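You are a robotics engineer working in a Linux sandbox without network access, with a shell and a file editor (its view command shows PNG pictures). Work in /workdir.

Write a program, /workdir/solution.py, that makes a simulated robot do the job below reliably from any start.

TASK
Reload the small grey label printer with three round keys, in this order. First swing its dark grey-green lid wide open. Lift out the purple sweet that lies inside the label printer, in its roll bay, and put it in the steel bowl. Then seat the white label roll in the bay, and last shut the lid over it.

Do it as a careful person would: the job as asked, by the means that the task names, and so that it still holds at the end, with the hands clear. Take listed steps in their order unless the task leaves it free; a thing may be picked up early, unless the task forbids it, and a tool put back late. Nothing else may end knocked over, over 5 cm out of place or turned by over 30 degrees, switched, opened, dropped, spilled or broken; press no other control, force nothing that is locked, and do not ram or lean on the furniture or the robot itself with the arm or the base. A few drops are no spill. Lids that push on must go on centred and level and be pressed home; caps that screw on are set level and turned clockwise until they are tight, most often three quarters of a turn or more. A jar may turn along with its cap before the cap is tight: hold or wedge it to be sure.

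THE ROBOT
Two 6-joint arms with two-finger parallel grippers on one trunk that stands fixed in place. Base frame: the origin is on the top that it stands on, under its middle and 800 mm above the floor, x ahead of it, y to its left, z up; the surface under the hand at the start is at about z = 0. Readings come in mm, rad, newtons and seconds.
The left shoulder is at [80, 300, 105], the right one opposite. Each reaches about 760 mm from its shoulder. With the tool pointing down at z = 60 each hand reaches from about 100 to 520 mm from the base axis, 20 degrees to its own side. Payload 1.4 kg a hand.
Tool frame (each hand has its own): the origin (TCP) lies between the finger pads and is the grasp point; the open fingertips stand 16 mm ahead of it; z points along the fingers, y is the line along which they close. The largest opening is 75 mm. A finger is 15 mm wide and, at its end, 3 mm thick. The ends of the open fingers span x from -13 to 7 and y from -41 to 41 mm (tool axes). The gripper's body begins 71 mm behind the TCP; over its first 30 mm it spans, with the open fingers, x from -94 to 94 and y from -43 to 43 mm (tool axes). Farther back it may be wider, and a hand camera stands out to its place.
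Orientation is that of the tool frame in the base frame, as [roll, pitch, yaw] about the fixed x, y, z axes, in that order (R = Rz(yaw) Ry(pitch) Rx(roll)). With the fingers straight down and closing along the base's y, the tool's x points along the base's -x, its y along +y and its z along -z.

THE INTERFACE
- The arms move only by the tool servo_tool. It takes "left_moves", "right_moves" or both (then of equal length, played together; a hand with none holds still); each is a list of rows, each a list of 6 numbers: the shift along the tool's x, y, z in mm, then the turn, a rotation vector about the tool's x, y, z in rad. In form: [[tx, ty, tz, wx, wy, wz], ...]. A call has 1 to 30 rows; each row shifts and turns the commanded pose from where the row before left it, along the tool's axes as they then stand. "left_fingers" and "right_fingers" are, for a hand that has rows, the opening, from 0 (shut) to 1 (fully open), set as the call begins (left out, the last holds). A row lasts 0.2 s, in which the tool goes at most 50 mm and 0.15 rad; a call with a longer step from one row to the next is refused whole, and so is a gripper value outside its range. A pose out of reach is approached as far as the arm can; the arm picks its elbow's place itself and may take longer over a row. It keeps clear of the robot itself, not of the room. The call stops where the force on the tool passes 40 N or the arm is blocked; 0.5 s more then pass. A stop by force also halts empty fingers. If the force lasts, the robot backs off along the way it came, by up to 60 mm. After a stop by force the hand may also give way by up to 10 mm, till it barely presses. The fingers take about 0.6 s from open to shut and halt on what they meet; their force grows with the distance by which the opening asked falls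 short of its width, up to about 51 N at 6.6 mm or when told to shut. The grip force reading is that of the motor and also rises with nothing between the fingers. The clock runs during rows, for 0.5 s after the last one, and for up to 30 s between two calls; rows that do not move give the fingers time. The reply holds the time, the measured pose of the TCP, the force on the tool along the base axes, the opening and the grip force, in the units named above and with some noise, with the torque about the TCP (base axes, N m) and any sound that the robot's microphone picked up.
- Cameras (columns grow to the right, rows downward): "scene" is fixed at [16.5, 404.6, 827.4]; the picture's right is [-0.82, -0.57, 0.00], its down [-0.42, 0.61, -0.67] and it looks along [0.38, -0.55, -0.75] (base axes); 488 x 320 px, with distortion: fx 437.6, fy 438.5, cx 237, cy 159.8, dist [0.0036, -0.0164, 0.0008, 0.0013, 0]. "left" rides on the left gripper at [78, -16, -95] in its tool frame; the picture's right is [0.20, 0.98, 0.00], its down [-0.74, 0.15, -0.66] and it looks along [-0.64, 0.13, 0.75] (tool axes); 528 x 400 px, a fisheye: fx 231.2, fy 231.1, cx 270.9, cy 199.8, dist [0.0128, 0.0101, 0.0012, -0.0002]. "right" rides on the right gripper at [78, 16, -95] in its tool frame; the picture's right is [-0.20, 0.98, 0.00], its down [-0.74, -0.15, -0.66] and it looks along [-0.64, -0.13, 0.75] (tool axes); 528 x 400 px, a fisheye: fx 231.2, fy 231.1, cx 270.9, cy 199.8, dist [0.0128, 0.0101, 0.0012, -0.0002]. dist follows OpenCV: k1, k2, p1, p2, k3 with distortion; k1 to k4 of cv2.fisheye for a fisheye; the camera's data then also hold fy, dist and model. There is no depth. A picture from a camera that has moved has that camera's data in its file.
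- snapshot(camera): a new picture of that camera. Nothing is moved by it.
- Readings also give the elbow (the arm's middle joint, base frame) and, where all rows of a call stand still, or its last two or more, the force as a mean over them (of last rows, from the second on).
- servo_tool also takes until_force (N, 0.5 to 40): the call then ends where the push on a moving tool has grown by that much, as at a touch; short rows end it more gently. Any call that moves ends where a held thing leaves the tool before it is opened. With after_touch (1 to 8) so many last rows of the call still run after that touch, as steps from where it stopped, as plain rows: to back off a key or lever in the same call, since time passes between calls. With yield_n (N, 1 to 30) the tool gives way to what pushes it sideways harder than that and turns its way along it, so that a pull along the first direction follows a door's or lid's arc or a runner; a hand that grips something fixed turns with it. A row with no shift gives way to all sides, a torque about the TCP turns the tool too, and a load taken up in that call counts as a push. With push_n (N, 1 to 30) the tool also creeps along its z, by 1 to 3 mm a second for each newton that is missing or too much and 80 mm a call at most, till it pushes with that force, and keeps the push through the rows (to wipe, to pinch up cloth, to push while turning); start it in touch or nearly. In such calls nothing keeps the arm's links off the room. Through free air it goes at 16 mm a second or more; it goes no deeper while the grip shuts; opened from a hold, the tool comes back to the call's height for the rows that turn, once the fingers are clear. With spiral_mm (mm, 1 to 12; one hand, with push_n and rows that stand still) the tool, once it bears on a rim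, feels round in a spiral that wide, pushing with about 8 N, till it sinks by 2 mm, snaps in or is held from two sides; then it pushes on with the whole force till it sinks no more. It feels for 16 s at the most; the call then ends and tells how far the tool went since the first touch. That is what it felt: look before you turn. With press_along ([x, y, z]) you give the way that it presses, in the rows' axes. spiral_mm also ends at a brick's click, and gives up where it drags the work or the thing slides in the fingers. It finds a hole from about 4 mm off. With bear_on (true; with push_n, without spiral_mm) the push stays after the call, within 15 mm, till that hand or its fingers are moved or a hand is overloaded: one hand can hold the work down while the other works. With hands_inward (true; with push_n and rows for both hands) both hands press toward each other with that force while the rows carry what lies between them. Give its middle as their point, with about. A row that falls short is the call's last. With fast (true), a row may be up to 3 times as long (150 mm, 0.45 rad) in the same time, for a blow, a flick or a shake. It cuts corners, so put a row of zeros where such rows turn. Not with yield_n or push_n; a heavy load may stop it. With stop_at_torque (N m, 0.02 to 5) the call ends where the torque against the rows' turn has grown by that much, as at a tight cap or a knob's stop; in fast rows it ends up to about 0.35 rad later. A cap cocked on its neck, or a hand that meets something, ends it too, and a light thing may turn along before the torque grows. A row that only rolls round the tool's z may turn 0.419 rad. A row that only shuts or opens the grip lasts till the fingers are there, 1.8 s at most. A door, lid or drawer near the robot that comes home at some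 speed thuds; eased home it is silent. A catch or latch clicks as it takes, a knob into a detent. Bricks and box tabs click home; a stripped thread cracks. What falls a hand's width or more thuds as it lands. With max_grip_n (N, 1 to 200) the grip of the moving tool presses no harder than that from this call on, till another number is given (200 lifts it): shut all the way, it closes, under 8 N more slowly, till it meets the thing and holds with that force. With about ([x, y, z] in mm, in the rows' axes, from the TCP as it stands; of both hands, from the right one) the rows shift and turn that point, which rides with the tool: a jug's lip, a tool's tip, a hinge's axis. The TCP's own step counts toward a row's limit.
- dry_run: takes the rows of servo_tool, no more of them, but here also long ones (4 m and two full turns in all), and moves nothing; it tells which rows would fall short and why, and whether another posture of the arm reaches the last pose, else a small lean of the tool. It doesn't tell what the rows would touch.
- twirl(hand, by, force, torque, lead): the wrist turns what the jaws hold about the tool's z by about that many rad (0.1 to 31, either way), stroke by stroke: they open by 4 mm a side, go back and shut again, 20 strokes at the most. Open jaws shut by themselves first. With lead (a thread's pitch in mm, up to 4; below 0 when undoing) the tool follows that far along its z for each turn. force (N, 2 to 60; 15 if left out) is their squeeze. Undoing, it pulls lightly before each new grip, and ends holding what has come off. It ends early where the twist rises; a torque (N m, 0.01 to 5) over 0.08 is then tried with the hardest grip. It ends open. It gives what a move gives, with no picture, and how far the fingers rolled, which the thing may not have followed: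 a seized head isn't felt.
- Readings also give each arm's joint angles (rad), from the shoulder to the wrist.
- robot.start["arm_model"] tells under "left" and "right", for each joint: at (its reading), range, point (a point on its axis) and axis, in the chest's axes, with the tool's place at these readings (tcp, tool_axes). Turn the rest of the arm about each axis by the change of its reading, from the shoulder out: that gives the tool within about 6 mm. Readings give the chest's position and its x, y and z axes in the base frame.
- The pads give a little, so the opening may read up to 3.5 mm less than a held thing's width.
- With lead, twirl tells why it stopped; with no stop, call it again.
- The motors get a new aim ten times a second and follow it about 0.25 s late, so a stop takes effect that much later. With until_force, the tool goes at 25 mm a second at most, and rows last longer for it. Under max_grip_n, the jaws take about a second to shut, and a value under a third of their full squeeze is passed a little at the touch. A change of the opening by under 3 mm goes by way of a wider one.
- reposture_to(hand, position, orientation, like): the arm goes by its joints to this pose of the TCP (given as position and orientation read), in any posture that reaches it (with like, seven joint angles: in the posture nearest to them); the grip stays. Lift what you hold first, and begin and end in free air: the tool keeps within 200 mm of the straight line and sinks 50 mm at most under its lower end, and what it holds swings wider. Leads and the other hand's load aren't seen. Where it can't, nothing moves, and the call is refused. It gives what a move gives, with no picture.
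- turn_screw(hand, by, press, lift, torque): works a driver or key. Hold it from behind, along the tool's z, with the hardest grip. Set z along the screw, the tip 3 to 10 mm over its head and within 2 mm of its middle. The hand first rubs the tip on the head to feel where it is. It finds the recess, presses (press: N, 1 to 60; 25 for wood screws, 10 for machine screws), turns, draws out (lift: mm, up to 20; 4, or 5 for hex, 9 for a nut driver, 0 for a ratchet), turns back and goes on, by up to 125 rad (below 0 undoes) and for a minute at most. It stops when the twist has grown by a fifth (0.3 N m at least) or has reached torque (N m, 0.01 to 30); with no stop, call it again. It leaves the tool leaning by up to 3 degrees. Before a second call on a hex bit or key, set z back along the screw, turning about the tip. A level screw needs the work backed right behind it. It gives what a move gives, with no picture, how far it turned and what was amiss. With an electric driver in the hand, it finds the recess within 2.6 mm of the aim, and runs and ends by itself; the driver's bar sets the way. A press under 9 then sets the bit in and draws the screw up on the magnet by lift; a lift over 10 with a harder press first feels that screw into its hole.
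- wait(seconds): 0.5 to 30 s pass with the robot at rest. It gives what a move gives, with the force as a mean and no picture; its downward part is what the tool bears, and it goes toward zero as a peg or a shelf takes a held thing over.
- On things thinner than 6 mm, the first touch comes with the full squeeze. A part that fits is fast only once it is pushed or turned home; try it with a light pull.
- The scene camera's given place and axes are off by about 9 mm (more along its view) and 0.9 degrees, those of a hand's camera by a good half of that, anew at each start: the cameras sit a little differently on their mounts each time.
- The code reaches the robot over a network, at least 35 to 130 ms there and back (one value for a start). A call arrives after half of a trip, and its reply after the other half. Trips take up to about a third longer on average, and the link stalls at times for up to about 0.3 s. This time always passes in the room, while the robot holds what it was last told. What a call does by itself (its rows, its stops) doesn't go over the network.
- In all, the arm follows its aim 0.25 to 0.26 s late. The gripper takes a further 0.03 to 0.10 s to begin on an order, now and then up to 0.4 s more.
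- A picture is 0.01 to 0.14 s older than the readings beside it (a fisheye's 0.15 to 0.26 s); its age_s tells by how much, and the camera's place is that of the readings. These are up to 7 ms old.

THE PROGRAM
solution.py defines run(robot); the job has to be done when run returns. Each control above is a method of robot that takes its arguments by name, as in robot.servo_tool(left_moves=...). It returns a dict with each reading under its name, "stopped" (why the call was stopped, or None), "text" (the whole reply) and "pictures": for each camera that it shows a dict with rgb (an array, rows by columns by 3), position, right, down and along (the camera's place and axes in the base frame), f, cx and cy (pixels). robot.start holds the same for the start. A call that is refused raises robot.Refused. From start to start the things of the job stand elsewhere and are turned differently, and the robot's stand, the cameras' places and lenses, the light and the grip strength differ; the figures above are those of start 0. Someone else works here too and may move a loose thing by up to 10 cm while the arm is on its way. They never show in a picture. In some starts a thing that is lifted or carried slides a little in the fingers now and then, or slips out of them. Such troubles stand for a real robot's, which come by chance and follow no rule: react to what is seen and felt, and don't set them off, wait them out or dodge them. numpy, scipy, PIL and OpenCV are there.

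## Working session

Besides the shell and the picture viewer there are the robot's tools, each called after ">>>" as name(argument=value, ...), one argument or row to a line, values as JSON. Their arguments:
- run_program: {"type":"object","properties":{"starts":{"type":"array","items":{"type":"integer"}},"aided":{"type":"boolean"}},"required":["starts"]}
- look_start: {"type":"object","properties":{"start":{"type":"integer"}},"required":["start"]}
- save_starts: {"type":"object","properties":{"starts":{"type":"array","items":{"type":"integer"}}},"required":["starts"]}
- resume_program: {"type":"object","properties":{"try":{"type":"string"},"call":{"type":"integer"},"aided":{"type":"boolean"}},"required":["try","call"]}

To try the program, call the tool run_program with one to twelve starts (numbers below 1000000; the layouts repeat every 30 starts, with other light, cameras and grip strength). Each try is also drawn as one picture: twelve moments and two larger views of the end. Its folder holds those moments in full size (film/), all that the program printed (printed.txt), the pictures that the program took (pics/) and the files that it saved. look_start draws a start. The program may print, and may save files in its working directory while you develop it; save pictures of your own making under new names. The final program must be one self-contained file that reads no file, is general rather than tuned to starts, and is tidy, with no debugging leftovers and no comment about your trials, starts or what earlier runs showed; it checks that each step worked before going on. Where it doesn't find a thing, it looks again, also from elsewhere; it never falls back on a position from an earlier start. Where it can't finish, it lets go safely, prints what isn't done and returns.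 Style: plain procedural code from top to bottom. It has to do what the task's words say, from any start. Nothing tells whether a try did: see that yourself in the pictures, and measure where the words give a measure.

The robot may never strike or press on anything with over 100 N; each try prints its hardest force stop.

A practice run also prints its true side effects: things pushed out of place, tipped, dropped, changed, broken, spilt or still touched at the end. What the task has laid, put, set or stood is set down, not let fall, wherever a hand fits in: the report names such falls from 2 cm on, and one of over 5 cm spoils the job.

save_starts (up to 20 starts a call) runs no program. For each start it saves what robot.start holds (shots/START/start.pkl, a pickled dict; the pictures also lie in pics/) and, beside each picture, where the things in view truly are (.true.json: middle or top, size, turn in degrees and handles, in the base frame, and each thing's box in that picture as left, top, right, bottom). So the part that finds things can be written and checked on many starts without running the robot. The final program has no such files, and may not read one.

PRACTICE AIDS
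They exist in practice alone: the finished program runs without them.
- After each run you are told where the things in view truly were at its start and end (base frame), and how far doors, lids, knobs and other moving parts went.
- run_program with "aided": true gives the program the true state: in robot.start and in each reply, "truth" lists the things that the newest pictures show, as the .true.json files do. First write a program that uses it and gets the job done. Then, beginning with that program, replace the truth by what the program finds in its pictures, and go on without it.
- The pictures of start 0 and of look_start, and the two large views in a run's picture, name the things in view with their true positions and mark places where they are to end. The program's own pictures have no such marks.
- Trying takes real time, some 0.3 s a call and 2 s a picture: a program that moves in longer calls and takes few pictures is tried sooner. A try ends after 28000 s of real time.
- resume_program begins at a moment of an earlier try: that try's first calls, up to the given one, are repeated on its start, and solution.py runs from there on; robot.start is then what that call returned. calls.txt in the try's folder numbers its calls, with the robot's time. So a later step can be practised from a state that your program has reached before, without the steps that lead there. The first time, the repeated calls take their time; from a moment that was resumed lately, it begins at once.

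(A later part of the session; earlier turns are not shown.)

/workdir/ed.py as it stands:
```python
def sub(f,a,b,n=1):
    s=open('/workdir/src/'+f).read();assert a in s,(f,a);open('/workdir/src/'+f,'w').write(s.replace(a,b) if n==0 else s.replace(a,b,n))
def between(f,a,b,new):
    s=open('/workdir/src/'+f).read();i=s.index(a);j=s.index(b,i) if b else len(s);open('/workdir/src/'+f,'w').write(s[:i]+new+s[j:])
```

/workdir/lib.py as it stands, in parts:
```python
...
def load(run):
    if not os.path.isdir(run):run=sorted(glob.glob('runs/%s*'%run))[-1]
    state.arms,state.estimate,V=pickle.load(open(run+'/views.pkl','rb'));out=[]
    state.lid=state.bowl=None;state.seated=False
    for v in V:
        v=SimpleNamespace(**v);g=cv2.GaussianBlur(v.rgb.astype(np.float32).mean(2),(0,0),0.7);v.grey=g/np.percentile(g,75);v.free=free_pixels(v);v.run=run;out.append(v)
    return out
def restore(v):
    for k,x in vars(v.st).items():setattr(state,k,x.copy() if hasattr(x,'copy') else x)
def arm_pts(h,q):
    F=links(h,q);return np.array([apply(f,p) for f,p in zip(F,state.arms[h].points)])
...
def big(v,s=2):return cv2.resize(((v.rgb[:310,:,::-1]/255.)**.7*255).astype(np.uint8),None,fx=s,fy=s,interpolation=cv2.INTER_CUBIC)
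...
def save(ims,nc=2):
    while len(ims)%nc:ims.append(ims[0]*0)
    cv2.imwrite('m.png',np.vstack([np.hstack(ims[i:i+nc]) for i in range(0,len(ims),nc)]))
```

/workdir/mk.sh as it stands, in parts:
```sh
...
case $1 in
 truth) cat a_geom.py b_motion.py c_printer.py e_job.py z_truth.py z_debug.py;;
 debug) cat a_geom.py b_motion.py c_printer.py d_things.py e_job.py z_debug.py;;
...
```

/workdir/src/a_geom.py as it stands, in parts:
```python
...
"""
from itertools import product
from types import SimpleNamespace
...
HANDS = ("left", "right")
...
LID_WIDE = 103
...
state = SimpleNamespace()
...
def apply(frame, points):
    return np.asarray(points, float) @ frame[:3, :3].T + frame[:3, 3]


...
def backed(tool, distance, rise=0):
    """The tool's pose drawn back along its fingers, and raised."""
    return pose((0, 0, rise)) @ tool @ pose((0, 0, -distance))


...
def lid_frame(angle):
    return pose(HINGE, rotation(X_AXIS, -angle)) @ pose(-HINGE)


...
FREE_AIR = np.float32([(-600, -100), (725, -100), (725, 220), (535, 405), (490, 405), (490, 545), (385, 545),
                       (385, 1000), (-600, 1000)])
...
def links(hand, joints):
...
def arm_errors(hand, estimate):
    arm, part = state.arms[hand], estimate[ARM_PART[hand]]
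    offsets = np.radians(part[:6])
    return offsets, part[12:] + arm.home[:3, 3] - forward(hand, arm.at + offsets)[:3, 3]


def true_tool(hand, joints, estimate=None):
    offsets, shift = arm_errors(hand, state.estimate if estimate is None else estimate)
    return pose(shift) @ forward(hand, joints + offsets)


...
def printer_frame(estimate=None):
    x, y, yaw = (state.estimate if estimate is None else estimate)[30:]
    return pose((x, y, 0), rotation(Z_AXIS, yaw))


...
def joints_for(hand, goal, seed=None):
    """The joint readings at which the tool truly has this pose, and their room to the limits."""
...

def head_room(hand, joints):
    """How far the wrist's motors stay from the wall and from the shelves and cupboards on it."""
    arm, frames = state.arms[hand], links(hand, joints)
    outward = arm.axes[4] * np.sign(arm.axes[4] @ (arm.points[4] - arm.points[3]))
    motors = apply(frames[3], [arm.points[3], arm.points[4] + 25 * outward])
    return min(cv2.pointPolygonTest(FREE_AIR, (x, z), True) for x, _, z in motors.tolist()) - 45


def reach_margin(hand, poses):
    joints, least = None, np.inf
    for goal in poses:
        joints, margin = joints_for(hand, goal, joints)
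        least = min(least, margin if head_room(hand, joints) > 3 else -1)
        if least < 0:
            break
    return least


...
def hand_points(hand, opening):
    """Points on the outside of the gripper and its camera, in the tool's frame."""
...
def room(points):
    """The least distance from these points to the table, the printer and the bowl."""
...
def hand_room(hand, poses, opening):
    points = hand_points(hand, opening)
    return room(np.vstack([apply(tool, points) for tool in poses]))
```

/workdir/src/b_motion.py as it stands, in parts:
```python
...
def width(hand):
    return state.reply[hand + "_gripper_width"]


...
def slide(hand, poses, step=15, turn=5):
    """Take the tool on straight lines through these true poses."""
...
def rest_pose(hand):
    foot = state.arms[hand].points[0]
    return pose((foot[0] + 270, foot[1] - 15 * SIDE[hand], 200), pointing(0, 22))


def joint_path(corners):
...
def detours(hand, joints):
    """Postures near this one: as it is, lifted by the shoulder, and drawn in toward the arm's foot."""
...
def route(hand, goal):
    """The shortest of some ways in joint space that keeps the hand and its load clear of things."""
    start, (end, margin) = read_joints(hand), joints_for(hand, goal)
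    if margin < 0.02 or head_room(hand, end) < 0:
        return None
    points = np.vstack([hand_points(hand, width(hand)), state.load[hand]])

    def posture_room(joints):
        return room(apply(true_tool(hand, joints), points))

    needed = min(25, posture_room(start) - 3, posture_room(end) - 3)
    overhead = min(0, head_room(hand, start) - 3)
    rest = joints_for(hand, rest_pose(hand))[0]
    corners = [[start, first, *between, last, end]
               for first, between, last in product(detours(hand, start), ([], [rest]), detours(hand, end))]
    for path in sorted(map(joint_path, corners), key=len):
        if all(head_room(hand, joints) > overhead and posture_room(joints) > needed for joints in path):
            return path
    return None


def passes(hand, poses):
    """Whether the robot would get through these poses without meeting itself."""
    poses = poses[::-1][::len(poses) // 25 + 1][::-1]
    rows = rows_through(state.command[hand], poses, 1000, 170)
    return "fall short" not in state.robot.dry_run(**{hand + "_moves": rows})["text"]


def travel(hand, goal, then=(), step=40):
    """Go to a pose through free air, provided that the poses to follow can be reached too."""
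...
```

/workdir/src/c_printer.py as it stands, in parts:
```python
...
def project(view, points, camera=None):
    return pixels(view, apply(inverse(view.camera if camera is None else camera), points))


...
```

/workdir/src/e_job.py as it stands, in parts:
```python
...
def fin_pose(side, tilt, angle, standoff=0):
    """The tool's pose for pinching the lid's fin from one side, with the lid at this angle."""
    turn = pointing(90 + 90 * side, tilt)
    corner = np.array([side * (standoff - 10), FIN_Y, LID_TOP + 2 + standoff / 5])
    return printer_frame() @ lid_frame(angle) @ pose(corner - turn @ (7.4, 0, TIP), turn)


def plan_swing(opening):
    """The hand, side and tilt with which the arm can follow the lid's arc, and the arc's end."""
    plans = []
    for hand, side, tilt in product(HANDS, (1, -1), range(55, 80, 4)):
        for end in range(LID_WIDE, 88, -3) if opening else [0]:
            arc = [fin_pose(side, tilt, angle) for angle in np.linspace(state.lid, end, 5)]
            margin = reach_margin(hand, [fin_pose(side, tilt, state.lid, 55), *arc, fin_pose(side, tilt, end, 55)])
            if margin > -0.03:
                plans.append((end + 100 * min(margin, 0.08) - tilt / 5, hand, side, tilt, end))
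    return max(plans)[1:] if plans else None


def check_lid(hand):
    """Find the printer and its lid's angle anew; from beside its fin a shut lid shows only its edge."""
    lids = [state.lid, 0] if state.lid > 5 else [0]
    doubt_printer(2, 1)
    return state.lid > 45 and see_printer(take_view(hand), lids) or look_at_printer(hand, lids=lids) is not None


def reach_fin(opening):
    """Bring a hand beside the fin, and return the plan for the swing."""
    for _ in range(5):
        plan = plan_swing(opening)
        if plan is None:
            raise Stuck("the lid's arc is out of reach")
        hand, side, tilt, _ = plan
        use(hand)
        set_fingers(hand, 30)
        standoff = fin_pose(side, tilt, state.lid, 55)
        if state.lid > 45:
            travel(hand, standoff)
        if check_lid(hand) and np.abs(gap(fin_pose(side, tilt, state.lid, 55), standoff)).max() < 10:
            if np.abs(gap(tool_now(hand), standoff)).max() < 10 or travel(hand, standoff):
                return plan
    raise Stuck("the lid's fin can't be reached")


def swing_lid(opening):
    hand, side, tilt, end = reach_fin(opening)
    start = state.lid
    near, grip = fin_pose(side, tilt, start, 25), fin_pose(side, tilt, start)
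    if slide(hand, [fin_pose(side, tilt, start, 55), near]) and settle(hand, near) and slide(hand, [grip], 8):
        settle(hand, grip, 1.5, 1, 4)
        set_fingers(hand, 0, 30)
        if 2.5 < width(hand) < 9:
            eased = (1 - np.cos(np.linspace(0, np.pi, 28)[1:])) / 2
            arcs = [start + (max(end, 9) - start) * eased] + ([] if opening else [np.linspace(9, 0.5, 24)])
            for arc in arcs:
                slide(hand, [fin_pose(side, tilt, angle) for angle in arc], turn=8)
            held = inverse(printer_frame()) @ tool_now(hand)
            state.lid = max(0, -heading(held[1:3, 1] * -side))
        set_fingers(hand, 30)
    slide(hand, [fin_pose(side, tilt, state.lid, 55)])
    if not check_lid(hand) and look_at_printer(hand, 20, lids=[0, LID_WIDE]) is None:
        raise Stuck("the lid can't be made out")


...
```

View /workdir/m.png

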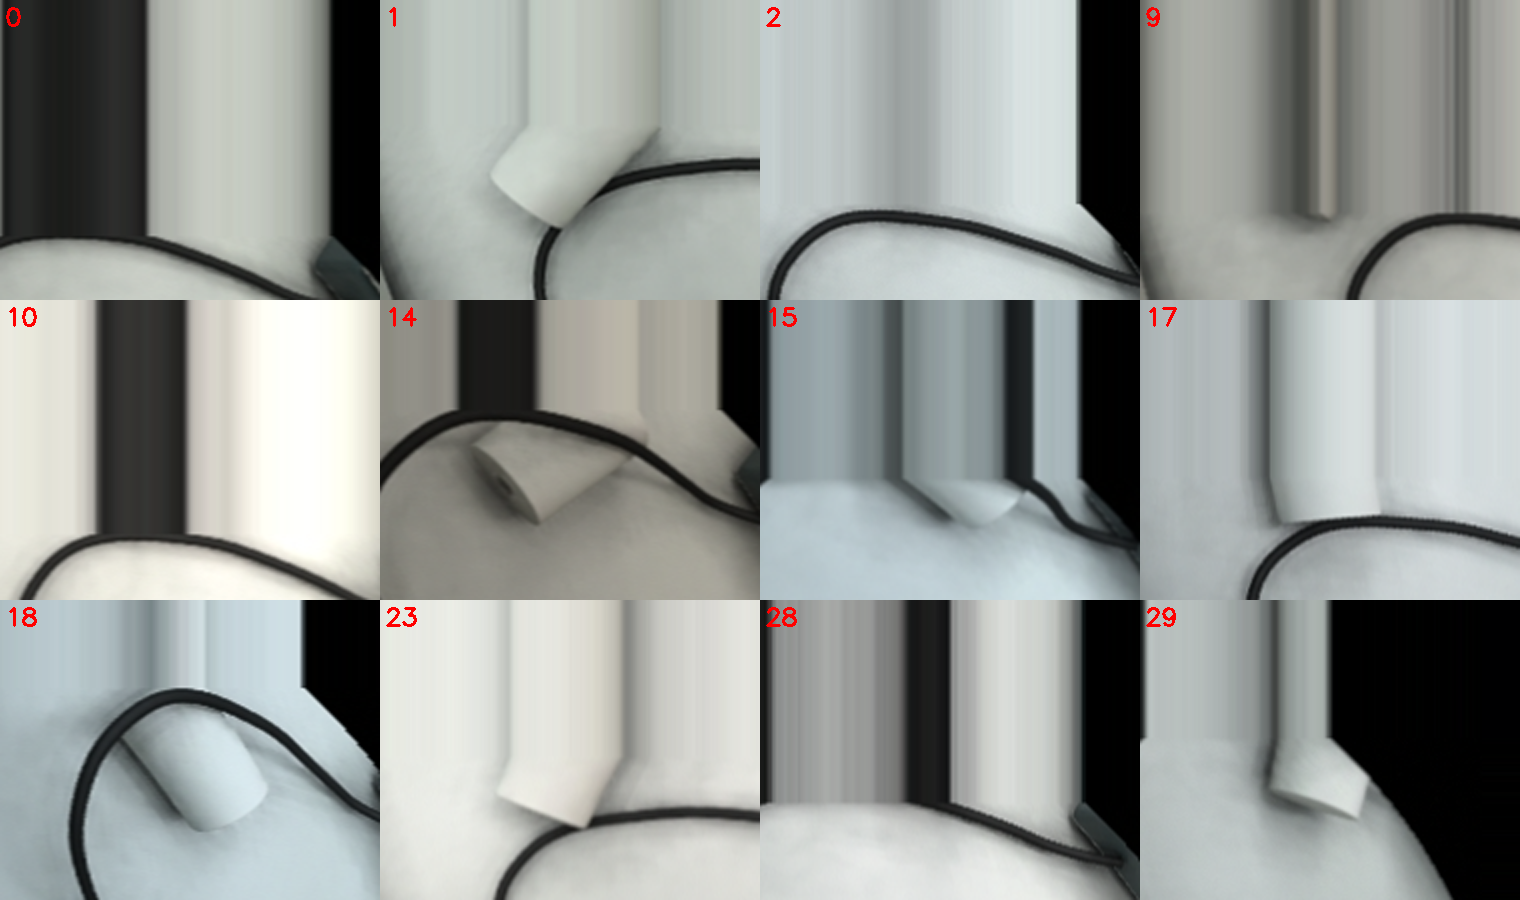

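View /workdir/runs/012_start44/film.png

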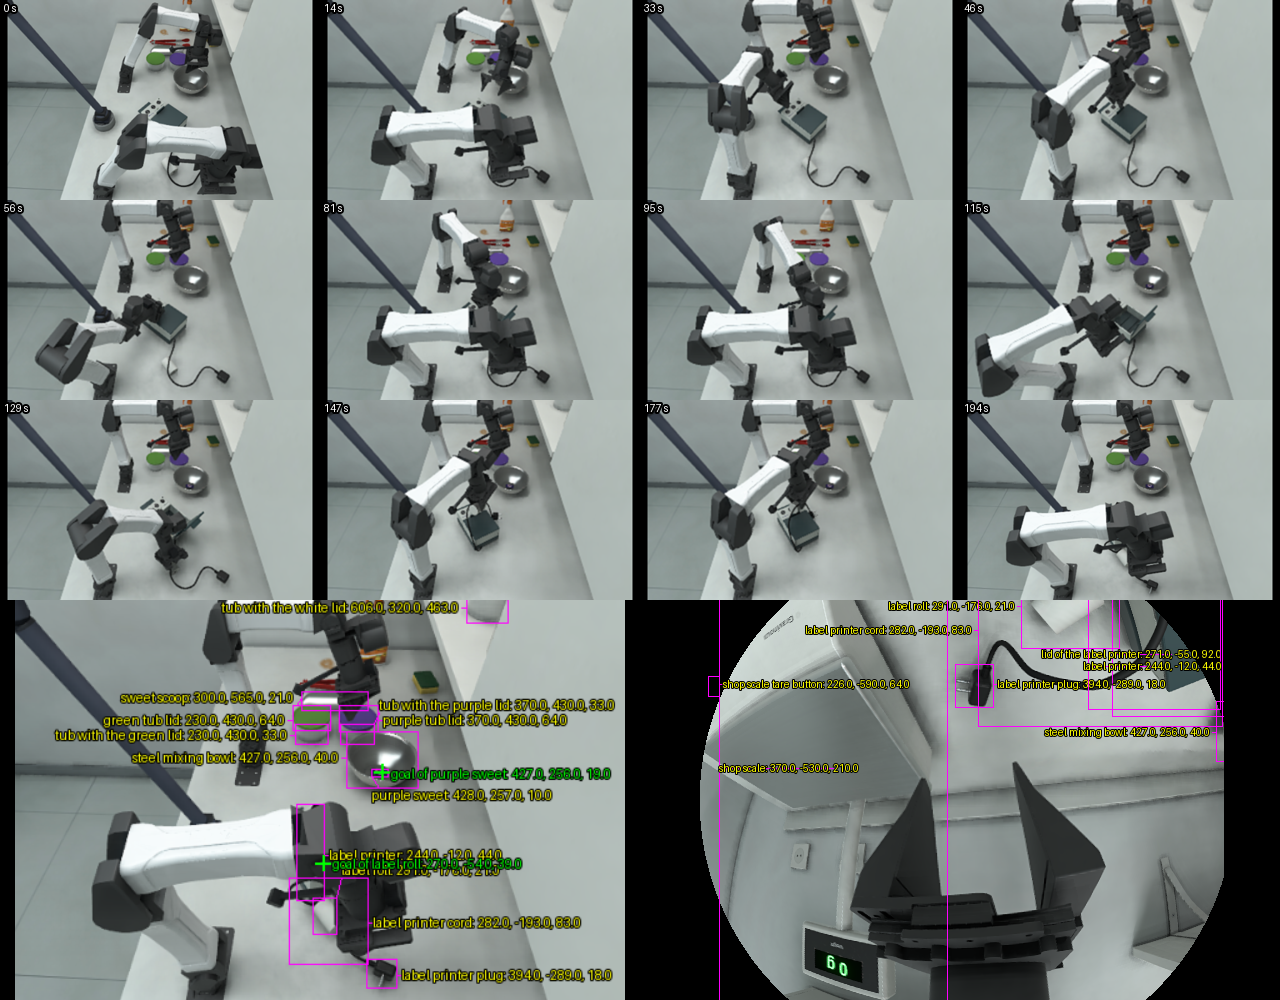

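```bash
cd /workdir
cat > t7.py <<'E'
exec(open('lib.py').read())
np.set_printoptions(precision=2)
for run in ['012_start53','012_start49']:
    V=load(run);v=V[-1];restore(v);h='right'
    state.load={h:np.zeros((0,3))}
    print(run,state.lid,state.arms[h].limits.T)
    for tilt in (63,71,79,87):
      for ang in (0,50,95,103):
        for so in (0,55):
            g=fin_pose(1,tilt,ang,so);q,m=joints_for(h,g)
            if so==55 and ang in(50,95):continue
            print(tilt,ang,so,q,'m%.2f'%m,'head %.0f'%head_room(h,q),'room %.0f'%hand_room(h,[g],30))
    print('now',v.joints,head_room(h,v.joints),hand_room(h,[true_tool(h,v.joints)],30))
E
python3 t7.py; grep -n "dry_run" runs/012_start53/calls.txt | tail -3 | cut -c1-200
```

```text
012_start53 102.68130943414607 [[-2.58 -1.54  0.03 -1.54  0.03 -2.06]
 [ 3.02  2.06  3.05  1.54  3.11  2.06]]
63 0 0 [ 0.93 -0.47  2.61 -0.11  1.63  0.07] m0.45 head 269 room 12
63 0 55 [ 0.95 -0.78  2.68  0.13  1.65  0.08] m0.37 head 289 room 23
63 50 0 [ 0.3  -0.34  2.39 -0.02  0.69  0.59] m0.66 head 145 room -2
63 95 0 [-0.01  0.22  2.44 -1.27  0.24  1.85] m0.20 head 154 room -2
63 103 0 [-0.03  0.42  2.41 -1.71  0.24  2.24] m-0.18 head 180 room 6
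63 103 55 [-0.19  0.39  1.93  1.31 -0.12 -0.26] m-0.15 head 158 room 17
71 0 0 [ 0.94 -0.51  2.76 -0.36  1.64  0.06] m0.30 head 284 room 11
71 0 55 [ 0.97 -0.89  2.82 -0.04  1.67  0.07] m0.23 head 295 room 22
71 50 0 [ 0.32 -0.43  2.55 -0.26  0.79  0.72] m0.51 head 179 room -3
71 95 0 [-0.    0.1   2.54 -1.16  0.38  1.76] m0.30 head 165 room -3
71 103 0 [-0.03  0.25  2.53 -1.43  0.36  2.02] m0.04 head 179 room 5
71 103 55 [-0.21  0.27  2.61 -1.72  0.19  2.21] m-0.19 head 193 room 16
79 0 0 [ 0.94 -0.5   2.9  -0.65  1.65  0.05] m0.15 head 251 room 10
79 0 55 [ 0.98 -0.99  2.97 -0.23  1.69  0.06] m0.09 head 262 room 21
79 50 0 [ 0.36 -0.5   2.69 -0.47  0.92  0.82] m0.37 head 212 room 2
79 95 0 [ 0.01 -0.01  2.63 -1.09  0.53  1.72] m0.34 head 180 room -3
79 103 0 [-0.02  0.11  2.62 -1.26  0.51  1.91] m0.15 head 187 room 3
79 103 55 [-0.21  0.06  2.71 -1.36  0.31  1.96] m0.10 head 211 room 14
87 0 0 [ 0.95 -0.36  3.03 -1.06  1.66  0.04] m0.03 head 216 room 3
87 0 55 [ 0.99 -1.02  3.11 -0.48  1.7   0.04] m-0.06 head 228 room 14
87 50 0 [ 0.42 -0.55  2.81 -0.67  1.09  0.89] m0.24 head 244 room -1
87 95 0 [ 0.05 -0.13  2.71 -1.03  0.71  1.7 ] m0.34 head 197 room -3
87 103 0 [ 0.01 -0.03  2.7  -1.13  0.67  1.85] m0.21 head 197 room 2
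87 103 55 [-0.2  -0.11  2.79 -1.15  0.45  1.86] m0.20 head 220 room 13
now [ 0.74 -0.16  2.02  0.66  1.5  -0.06] 158.6909396114833 36.51005713938045
012_start49 97.21499310292481 [[-2.58 -1.54  0.03 -1.54  0.03 -2.06]
 [ 3.02  2.06  3.05  1.54  3.11  2.06]]
63 0 0 [ 0.74 -0.7   2.71  0.02  1.44 -0.02] m0.35 head 268 room 12
63 0 55 [ 0.68 -1.04  2.73  0.33  1.39 -0.05] m0.33 head 287 room 23
63 50 0 [ 0.07 -0.38  2.37  0.21  0.48  0.37] m0.44 head 141 room -1
63 95 0 [-0.18  0.53  1.72  1.87 -0.09 -0.9 ] m-0.34 head 142 room 2
63 103 0 [-0.2   0.46  1.81  1.32 -0.14 -0.24] m-0.17 head 144 room 12
63 103 55 [-0.36  0.75  1.88  2.78  0.13 -2.06] m-1.25 head 167 room 25
71 0 0 [ 0.73 -0.79  2.85 -0.18  1.42 -0.01] m0.20 head 283 room 11
71 0 55 [ 0.65 -1.2   2.86  0.23  1.35 -0.04] m0.20 head 294 room 22
71 50 0 [ 0.07 -0.5   2.55 -0.1   0.54  0.58] m0.50 head 176 room -1
71 95 0 [-0.19  0.13  2.54 -1.27  0.17  1.83] m0.14 head 172 room 1
71 103 0 [-0.21  0.32  2.51 -1.68  0.17  2.21] m-0.15 head 192 room 12
71 103 55 [-0.39  0.17  2.16  0.67 -0.09  0.36] m-0.13 head 191 room 24
79 0 0 [ 0.71 -0.84  3.   -0.42  1.4   0.  ] m0.06 head 250 room 10
79 0 55 [ 0.61 -1.39  2.99  0.14  1.3  -0.02] m0.07 head 261 room 21
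79 50 0 [ 0.08 -0.59  2.71 -0.37  0.63  0.75] m0.34 head 213 room -1
79 95 0 [-0.19 -0.    2.63 -1.13  0.31  1.74] m0.27 head 184 room -1
79 103 0 [-0.21  0.13  2.61 -1.34  0.29  1.96] m0.10 head 192 room 12
79 103 55 [-0.42  0.2   2.66 -1.71  0.09  2.21] m-0.17 head 199 room 23
87 0 0 [ 0.7  -0.78  3.14 -0.76  1.39  0.02] m-0.09 head 216 room 3
87 0 55 [ 0.57 -1.61  3.11  0.1   1.26  0.02] m-0.08 head 227 room 14
87 50 0 [ 0.12 -0.67  2.86 -0.59  0.77  0.87] m0.20 head 247 room -2
87 95 0 [-0.18 -0.13  2.71 -1.05  0.46  1.7 ] m0.34 head 200 room -2
87 103 0 [-0.21 -0.02  2.7  -1.15  0.43  1.85] m0.21 head 200 room 10
87 103 55 [-0.43 -0.05  2.75 -1.2   0.21  1.88] m0.17 head 225 room 22
now [ 0.65  0.18  1.57  1.27  1.53 -0.18] 103.57311432306847 27.449308083369758
89:89 130.0 s dry_run
108:108 177.9 s dry_run
110:110 179.2 s dry_run
```

```bash
cd /workdir && cat > t7.py <<'E'
exec(open('lib.py').read())
np.set_printoptions(precision=2)
for run,tl in [('012_start53',79),('012_start53',85),('012_start49',85)]:
    V=load(run);v=V[-1];restore(v);h='right';state.lid=103
    g=fin_pose(1,tl,103,55);end,m=joints_for(h,g);start=v.joints;pts=hand_points(h,30)
    R=lambda q:room(apply(true_tool(h,q),pts))
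    rest=joints_for(h,rest_pose(h))[0]
    print(run,end,m,R(end),R(start),g[:3,3],g[:3,2])
    for nm,D in (('end',detours(h,end)),('start',detours(h,start))):
        for d in D:print(nm,d,true_tool(h,d)[:3,3].round(),'to',min(R(q) for q in joint_path([D[0],d])).round(),'rest',min(R(q) for q in joint_path([d,rest])).round(),min(head_room(h,q) for q in joint_path([d,rest])))
E
python3 t7.py
```

```text
012_start53 [-0.21  0.06  2.71 -1.36  0.31  1.96] 0.09635448512416023 13.932871847966751 36.93796539386155 [ 354.33 -189.38  189.11] [0.49 0.87 0.04]
end [-0.21  0.06  2.71 -1.36  0.31  1.96] [ 354. -189.  189.] to 14.0 rest 8.0 58.56124185069007
end [-0.21 -0.09  2.71 -1.36  0.31  1.96] [ 340. -186.  224.] to 5.0 rest 12.0 61.79537460248838
end [-0.21 -0.24  2.71 -1.36  0.31  1.96] [ 320. -182.  257.] to 5.0 rest 24.0 67.01383178959463
end [-0.21 -0.39  2.71 -1.36  0.31  1.96] [ 296. -177.  286.] to 5.0 rest 37.0 73.0125209228046
start [ 0.74 -0.16  2.02  0.66  1.5  -0.06] [302. -72. 133.] to 37.0 rest -3.0 79.04421800337363
start [ 0.74 -0.31  2.02  0.66  1.5  -0.06] [296. -77. 179.] to 42.0 rest 1.0 79.5643552337666
start [ 0.74 -0.46  2.02  0.66  1.5  -0.06] [286. -86. 224.] to 42.0 rest 2.0 79.5643552337666
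start [ 0.74 -0.61  2.02  0.66  1.5  -0.06] [ 270. -100.  266.] to 42.0 rest 24.0 79.5643552337666
start [ 0.74 -0.48  2.18  0.81  1.5  -0.07] [ 243. -126.  145.] to 40.0 rest 23.0 79.5643552337666
start [ 0.73 -0.79  2.25  1.06  1.49 -0.07] [ 185. -181.  157.] to 41.0 rest 56.0 79.5643552337666
012_start53 [-0.21 -0.07  2.77 -1.19  0.42  1.88] 0.18238659603336238 13.093969727306714 36.93796539386155 [ 352.53 -189.16  189.45] [0.58 0.81 0.02]
end [-0.21 -0.07  2.77 -1.19  0.42  1.88] [ 353. -189.  189.] to 13.0 rest 6.0 64.83628685180656
end [-0.21 -0.22  2.77 -1.19  0.42  1.88] [ 338. -186.  225.] to 4.0 rest 11.0 68.7557554771315
end [-0.21 -0.37  2.77 -1.19  0.42  1.88] [ 318. -182.  257.] to 4.0 rest 30.0 73.69418794201177
end [-0.21 -0.52  2.77 -1.19  0.42  1.88] [ 294. -177.  286.] to 4.0 rest 43.0 78.03286224860638
end [-0.46 -0.44  2.96 -1.08  0.16  1.95] [ 278. -217.  201.] to 11.0 rest 39.0 77.11660229033436
start [ 0.74 -0.16  2.02  0.66  1.5  -0.06] [302. -72. 133.] to 37.0 rest -3.0 79.04421800337363
start [ 0.74 -0.31  2.02  0.66  1.5  -0.06] [296. -77. 179.] to 42.0 rest 1.0 79.5643552337666
start [ 0.74 -0.46  2.02  0.66  1.5  -0.06] [286. -86. 224.] to 42.0 rest 2.0 79.5643552337666
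start [ 0.74 -0.61  2.02  0.66  1.5  -0.06] [ 270. -100.  266.] to 42.0 rest 24.0 79.5643552337666
start [ 0.74 -0.48  2.18  0.81  1.5  -0.07] [ 243. -126.  145.] to 40.0 rest 23.0 79.5643552337666
start [ 0.73 -0.79  2.25  1.06  1.49 -0.07] [ 185. -181.  157.] to 41.0 rest 56.0 79.5643552337666
012_start49 [-0.43  0.    2.73 -1.28  0.18  1.93] 0.1337180194171539 13.097368305068542 37.25687999834287 [ 351.83 -241.3   189.45] [0.57 0.82 0.02]
end [-0.43  0.    2.73 -1.28  0.18  1.93] [ 352. -241.  189.] to 13.0 rest -2.0 62.460744515582505
end [-0.43 -0.15  2.73 -1.28  0.18  1.93] [ 338. -235.  221.] to 4.0 rest 9.0 66.44644890305521
end [-0.43 -0.3   2.73 -1.28  0.18  1.93] [ 320. -227.  250.] to 4.0 rest 23.0 71.83841035894164
end [-0.43 -0.45  2.73 -1.28  0.18  1.93] [ 298. -218.  276.] to 4.0 rest 24.0 77.19780401410245
start [ 0.65  0.18  1.57  1.27  1.53 -0.18] [ 306. -124.  136.] to 37.0 rest -5.0 64.36838978600471
start [ 0.65  0.03  1.57  1.27  1.53 -0.18] [ 299. -128.  178.] to 43.0 rest -2.0 74.25390600742283
start [ 0.65 -0.12  1.57  1.27  1.53 -0.18] [ 288. -137.  218.] to 43.0 rest 2.0 81.19667569810632
start [ 0.65 -0.27  1.57  1.27  1.53 -0.18] [ 273. -149.  255.] to 43.0 rest 13.0 81.19667569810632
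start [ 0.66 -0.12  1.83  1.31  1.53 -0.17] [ 241. -170.  148.] to 43.0 rest 4.0 81.19667569810632
start [ 0.68 -0.41  2.    1.44  1.54 -0.15] [ 176. -217.  160.] to 44.0 rest 21.0 81.19667569810632
```

```bash
cd /workdir && cat > t7.py <<'E'
exec(open('lib.py').read())
np.set_printoptions(precision=0)
V=load('012_start44');v=V[15];restore(v);h='right';arm=state.arms[h]
t=true_tool(h,v.joints)
print(arm.points,arm.axes,arm.at)
for d in (0,30,42,64):
    q,m=joints_for(h,backed(t,-d),v.joints);off,sh=arm_errors(h,state.estimate);P=arm_pts(h,q+off)+sh;F=links(h,q+off)
    outward = arm.axes[4] * np.sign(arm.axes[4] @ (arm.points[4] - arm.points[3]))
    M=apply(F[3],[arm.points[3],arm.points[4],arm.points[4]+25*outward,arm.points[4]+45*outward])+sh
    print(d,P[2:].round().tolist(),M.round().tolist(),[round(room(p[None])) for p in M],[round(room(np.linspace(a,b,20))) for a,b in zip(P[2:],P[3:])],round(hand_room(h,[backed(t,-d)],62)))
print(apply(printer_frame()@lid_frame(103),[(59,-3,90),(59,-3,95),(27,0,113)]))
E
python3 t7.py; python3 -c "
import cv2,numpy as np
a=[cv2.imread('/workdir/runs/012_start44/film/'+n) for n in('08_129s.png','04_56s.png')];print(a[0].shape);cv2.imwrite('/workdir/m.png',np.hstack([cv2.resize(x,None,fx=800/x.shape[1],fy=800/x.shape[1],interpolation=cv2.INTER_CUBIC) for x in a]))"
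```

```text
[[  60. -300.   64.]
 [  80. -300.  105.]
 [ 191. -299.  345.]
 [ 442. -298.  372.]
 [ 482. -298.  298.]
 [ 442. -298.  262.]] [[ 0.  0.  1.]
 [-0.  1.  0.]
 [-0.  1.  0.]
 [-0.  1.  0.]
 [-1. -0. -0.]
 [ 0.  0. -1.]] [0. 0. 1. 1. 2. 0.]
0 [[74.0, -291.0, 366.0], [255.0, -121.0, 320.0], [279.0, -98.0, 243.0], [262.0, -142.0, 217.0]] [[255.0, -121.0, 320.0], [279.0, -98.0, 243.0], [297.0, -81.0, 240.0], [312.0, -68.0, 239.0]] [143, 73, 68, 65] [143, 73, 70] 11
30 [[75.0, -290.0, 366.0], [262.0, -138.0, 295.0], [291.0, -114.0, 220.0], [272.0, -156.0, 192.0]] [[262.0, -138.0, 295.0], [291.0, -114.0, 220.0], [310.0, -98.0, 219.0], [326.0, -86.0, 218.0]] [120, 48, 38, 35] [120, 48, 48] 7
42 [[76.0, -290.0, 366.0], [265.0, -144.0, 285.0], [296.0, -121.0, 211.0], [276.0, -161.0, 183.0]] [[265.0, -144.0, 285.0], [296.0, -121.0, 211.0], [315.0, -105.0, 210.0], [331.0, -93.0, 210.0]] [111, 39, 27, 23] [111, 39, 39] 8
64 [[80.0, -288.0, 366.0], [271.0, -156.0, 267.0], [304.0, -132.0, 194.0], [284.0, -171.0, 164.0]] [[271.0, -156.0, 267.0], [304.0, -132.0, 194.0], [325.0, -118.0, 195.0], [341.0, -107.0, 195.0]] [98, 30, 8, 3] [98, 30, 30] 11
[[ 335. -123.  200.]
 [ 339. -127.  199.]
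 [ 372. -113.  192.]]
(400, 640, 3)
```

View /workdir/m.png

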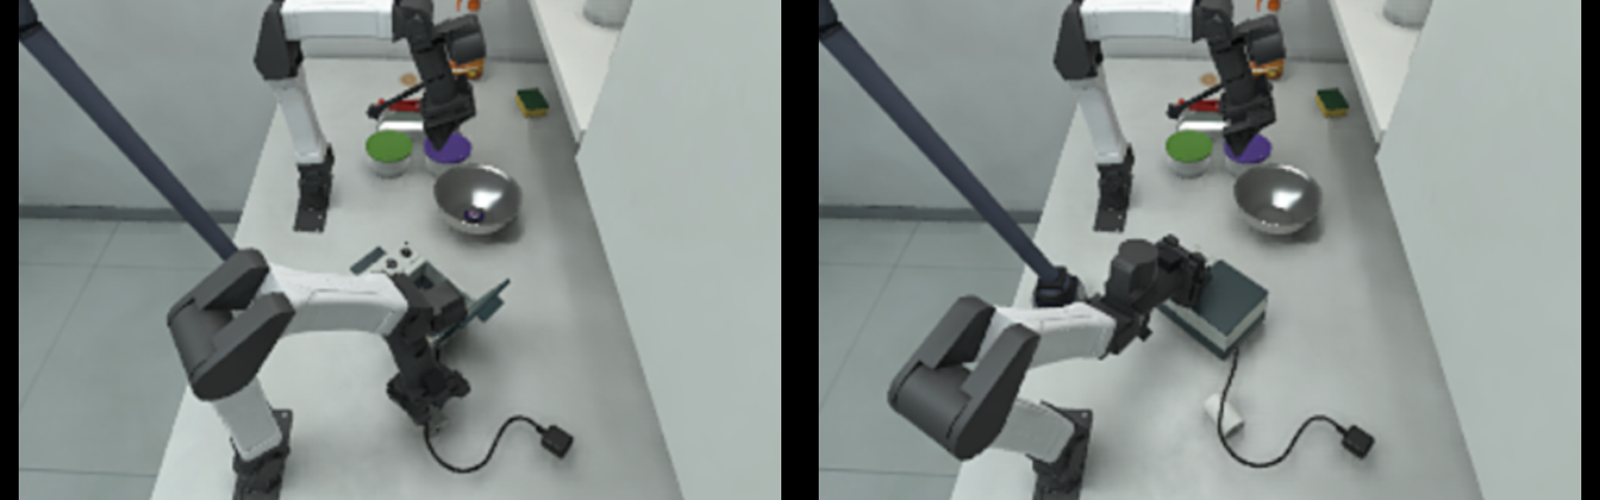

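```bash
cd /workdir && cat > t7.py <<'E'
exec(open('ed.py').read())
between('a_geom.py','def head_room','def reach_margin','''def wrist_room(hand, joints):
    """How far the wrist's motors stay from the things of the job, the wall and the shelves on it."""
    arm, frames = state.arms[hand], links(hand, joints)
    outward = arm.axes[4] * np.sign(arm.axes[4] @ (arm.points[4] - arm.points[3]))
    motors = apply(frames[3], [arm.points[3], arm.points[4] + 25 * outward])
    return min(room(motors), *(cv2.pointPolygonTest(FREE_AIR, (x, z), True) for x, _, z in motors.tolist())) - 45


''')
sub('a_geom.py','head_room','wrist_room',0)
sub('a_geom.py','from itertools import product','from functools import cache\nfrom itertools import product')
between('b_motion.py','    if margin < 0.02 or head_room','def passes','''    if margin < 0.02 or wrist_room(hand, end) < 0:
        return None
    points = np.vstack([hand_points(hand, width(hand)), state.load[hand]])

    @cache
    def rooms(*joints):
        return np.array([room(apply(true_tool(hand, np.array(joints)), points)), wrist_room(hand, np.array(joints))])

    rest = joints_for(hand, rest_pose(hand))[0]
    corners = [[start, first, *between, last, end]
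               for first, between, last in product(detours(hand, start), ([], [rest]), detours(hand, end))]
    paths = sorted(map(joint_path, corners), key=len)
    for wanted in (25, 10):
        needed = np.min([(wanted, 0), rooms(*start) - 3, rooms(*end) - 3], 0)
        for path in paths:
            if all((rooms(*joints) > needed).all() for joints in path):
                return path
    return None


''')
between('e_job.py','def plan_swing','def check_lid','''def fin_entry(side, tilt, angle):
    """Where the hand waits beside the fin; by an open lid, far enough out to pass its edge."""
    return fin_pose(side, tilt + angle / 12, angle, 55 + angle / 4)


def plan_swing(opening):
    """The hand, side and tilt with which the arm can follow the lid's arc, and the arc's end."""
    plans = []
    for hand, side, tilt in product(HANDS, (1, -1), range(55, 82, 2)):
        for end in range(LID_WIDE, 88, -3) if opening else [0]:
            arc = [fin_pose(side, tilt, angle) for angle in np.linspace(state.lid, end, 5)]
            margin = reach_margin(hand, [fin_entry(side, tilt, state.lid), *arc, fin_entry(side, tilt, end)])
            if margin > 0.025:
                plans.append((end + 100 * min(margin, 0.08) - tilt / 5, hand, side, tilt, end))
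                break
    return max(plans)[1:] if plans else None


''')
s=open('src/e_job.py').read()
s=s.replace('fin_pose(side, tilt, state.lid, 55)','fin_entry(side, tilt, state.lid)').replace('fin_pose(side, tilt, start, 55)','fin_entry(side, tilt, start)').replace('standoff = fin_entry','entry = fin_entry').replace('travel(hand, standoff)','travel(hand, entry)').replace('), standoff)).max()','), entry)).max()')
s=s.replace('''    slide(hand, [fin_entry(side, tilt, state.lid)])
''','''    slide(hand, [fin_pose(side, tilt, state.lid, 25), fin_entry(side, tilt, state.lid)])
''')
open('src/e_job.py','w').write(s)
E
python3 t7.py; cat > t7.py <<'E'
exec(open('lib.py').read())
np.set_printoptions(precision=2)
for run in ['012_start53','012_start49','012_start34','011_start6','011_start16']:
    V=load(run);v=V[-1];restore(v);h='right';state.load={h:np.zeros((0,3))}
    read_joints=lambda h:v.joints;width=lambda h:30
    for lid in (0,103):
        state.lid=lid;t=time.time();p=plan_swing(lid==0);t1=time.time();r=route(h,fin_entry(p[1],p[2],lid))
        print(run,lid,p,reach_margin(h,[fin_entry(p[1],p[2],lid)]),r and len(r),round(t1-t,1),round(time.time()-t1,1))
ims=[]
for run in ['010_start0','011_start20','011_start11','011_start6','012_start49','012_start34','012_start38','012_start53','012_start44','012_start59']:
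    V=load(run)
    S=[v for v in V if v.by[-2:]==['locate_roll','search']][-1:]+[v for v in V if v.by[-2:]==['seat_roll','pick_up']][:1]
    for v in S:
        t=[t for t in v.truth if t['name']=='label roll'][0];p=project(v,np.array(t['centre']))
        c=cv2.getRectSubPix(v.grey,(130,110),(float(p[0]),float(p[1])));m=np.median(c)
        ims.append(cv2.resize(np.clip(150+(c/m-1)*350,0,255).astype(np.uint8),None,fx=2.4,fy=2.4,interpolation=cv2.INTER_CUBIC))
save(ims,5 if 0 else 4)
E
python3 t7.py
```

```text
012_start53 0 ('right', 1, 73, 103) 0.1932894856579792 12 3.8 0.1
012_start53 103 ('right', 1, 73, 0) 0.09969222932212252 32 0.7 1.2
012_start49 0 ('right', 1, 79, 103) 0.06899397044595323 19 4.4 0.2
012_start49 103 ('right', 1, 79, 0) 0.07447167604054655 38 1.1 1.0
012_start34 0 ('right', 1, 65, 103) 0.41733398177699943 16 3.3 0.1
012_start34 103 ('right', 1, 65, 0) 0.10953083387975271 38 1.1 0.5
011_start6 0 ('right', 1, 67, 103) 0.5014931401632206 2 2.4 0.0
011_start6 103 ('right', 1, 67, 0) 0.12049389330144189 27 1.0 0.2
011_start16 0 ('right', 1, 77, 103) 0.08909859840755052 15 3.5 0.1
011_start16 103 ('right', 1, 77, 0) 0.0821815092263201 37 0.6 1.6
```

View /workdir/m.png

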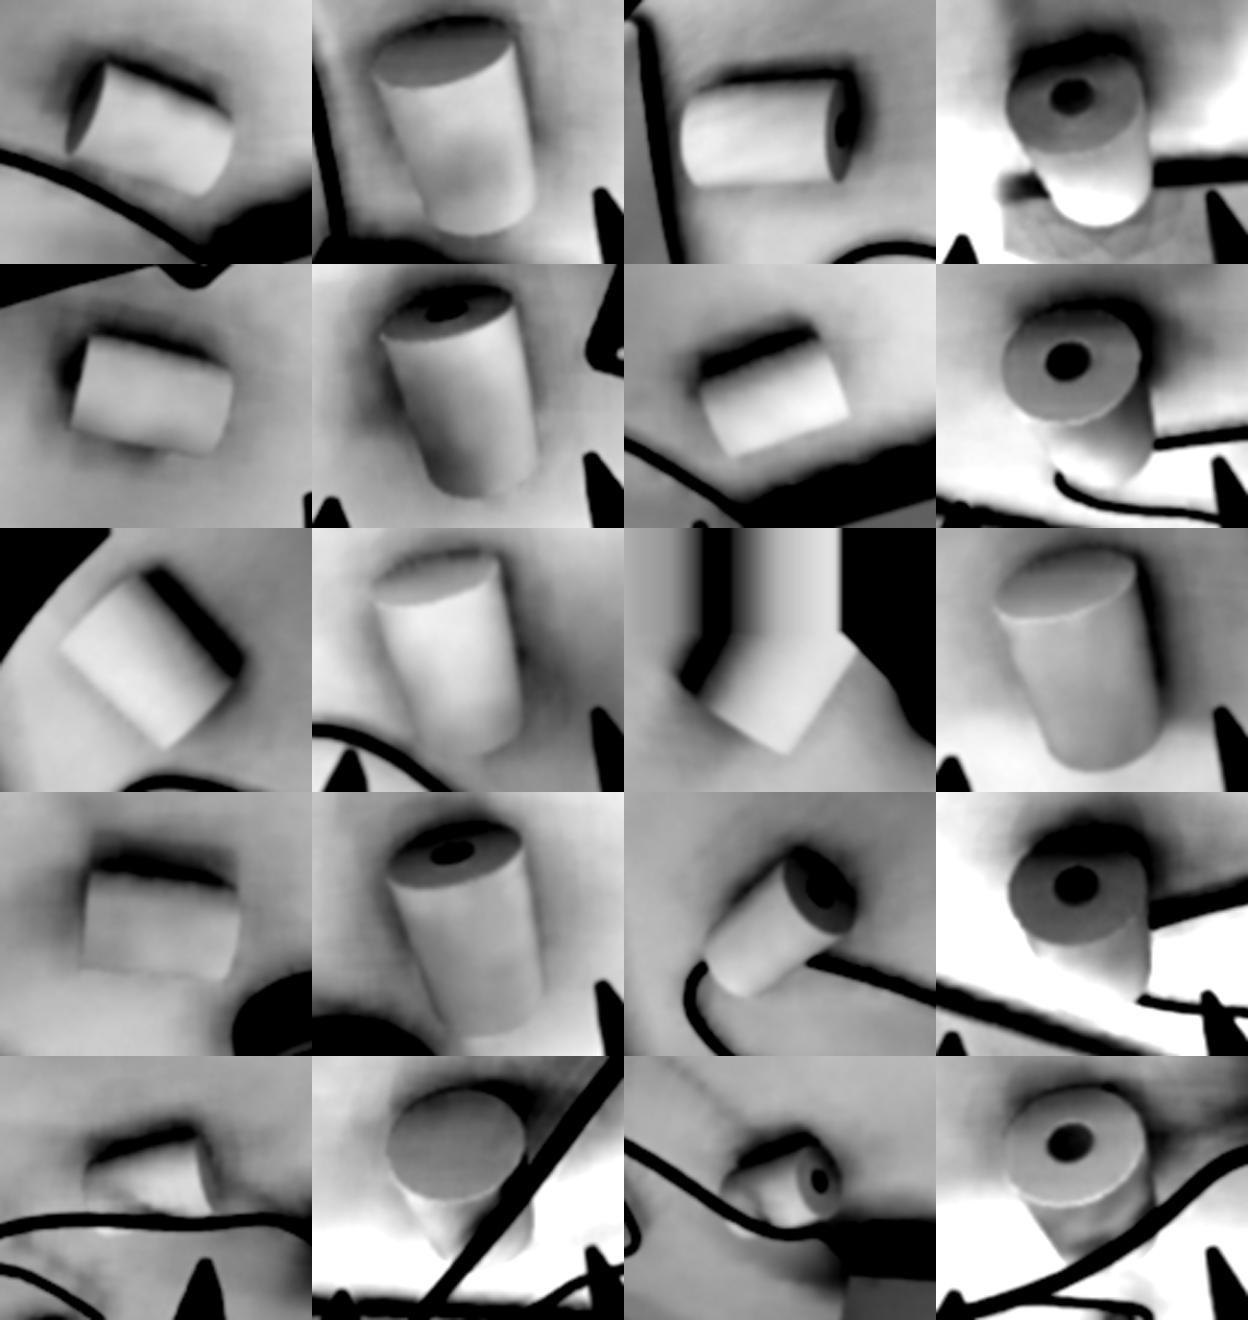

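```bash
cd /workdir && cat > t7.py <<'E'
exec(open('lib.py').read())
ims=[]
for run in ['011_start20','012_start49','012_start38']:
    V=load(run)
    S=[v for v in V if v.by[-2:]==['locate_bowl','search']][-1:]+[v for v in V if v.by[-1]=='put_in_bowl'][:1]+[v for v in V if v.by[-1]=='move_sweet'][:1]
    ims+=[big(v,1)[:290,40:500] for v in S]
save(ims,3)
E
python3 t7.py
```

```text
(no output)
```

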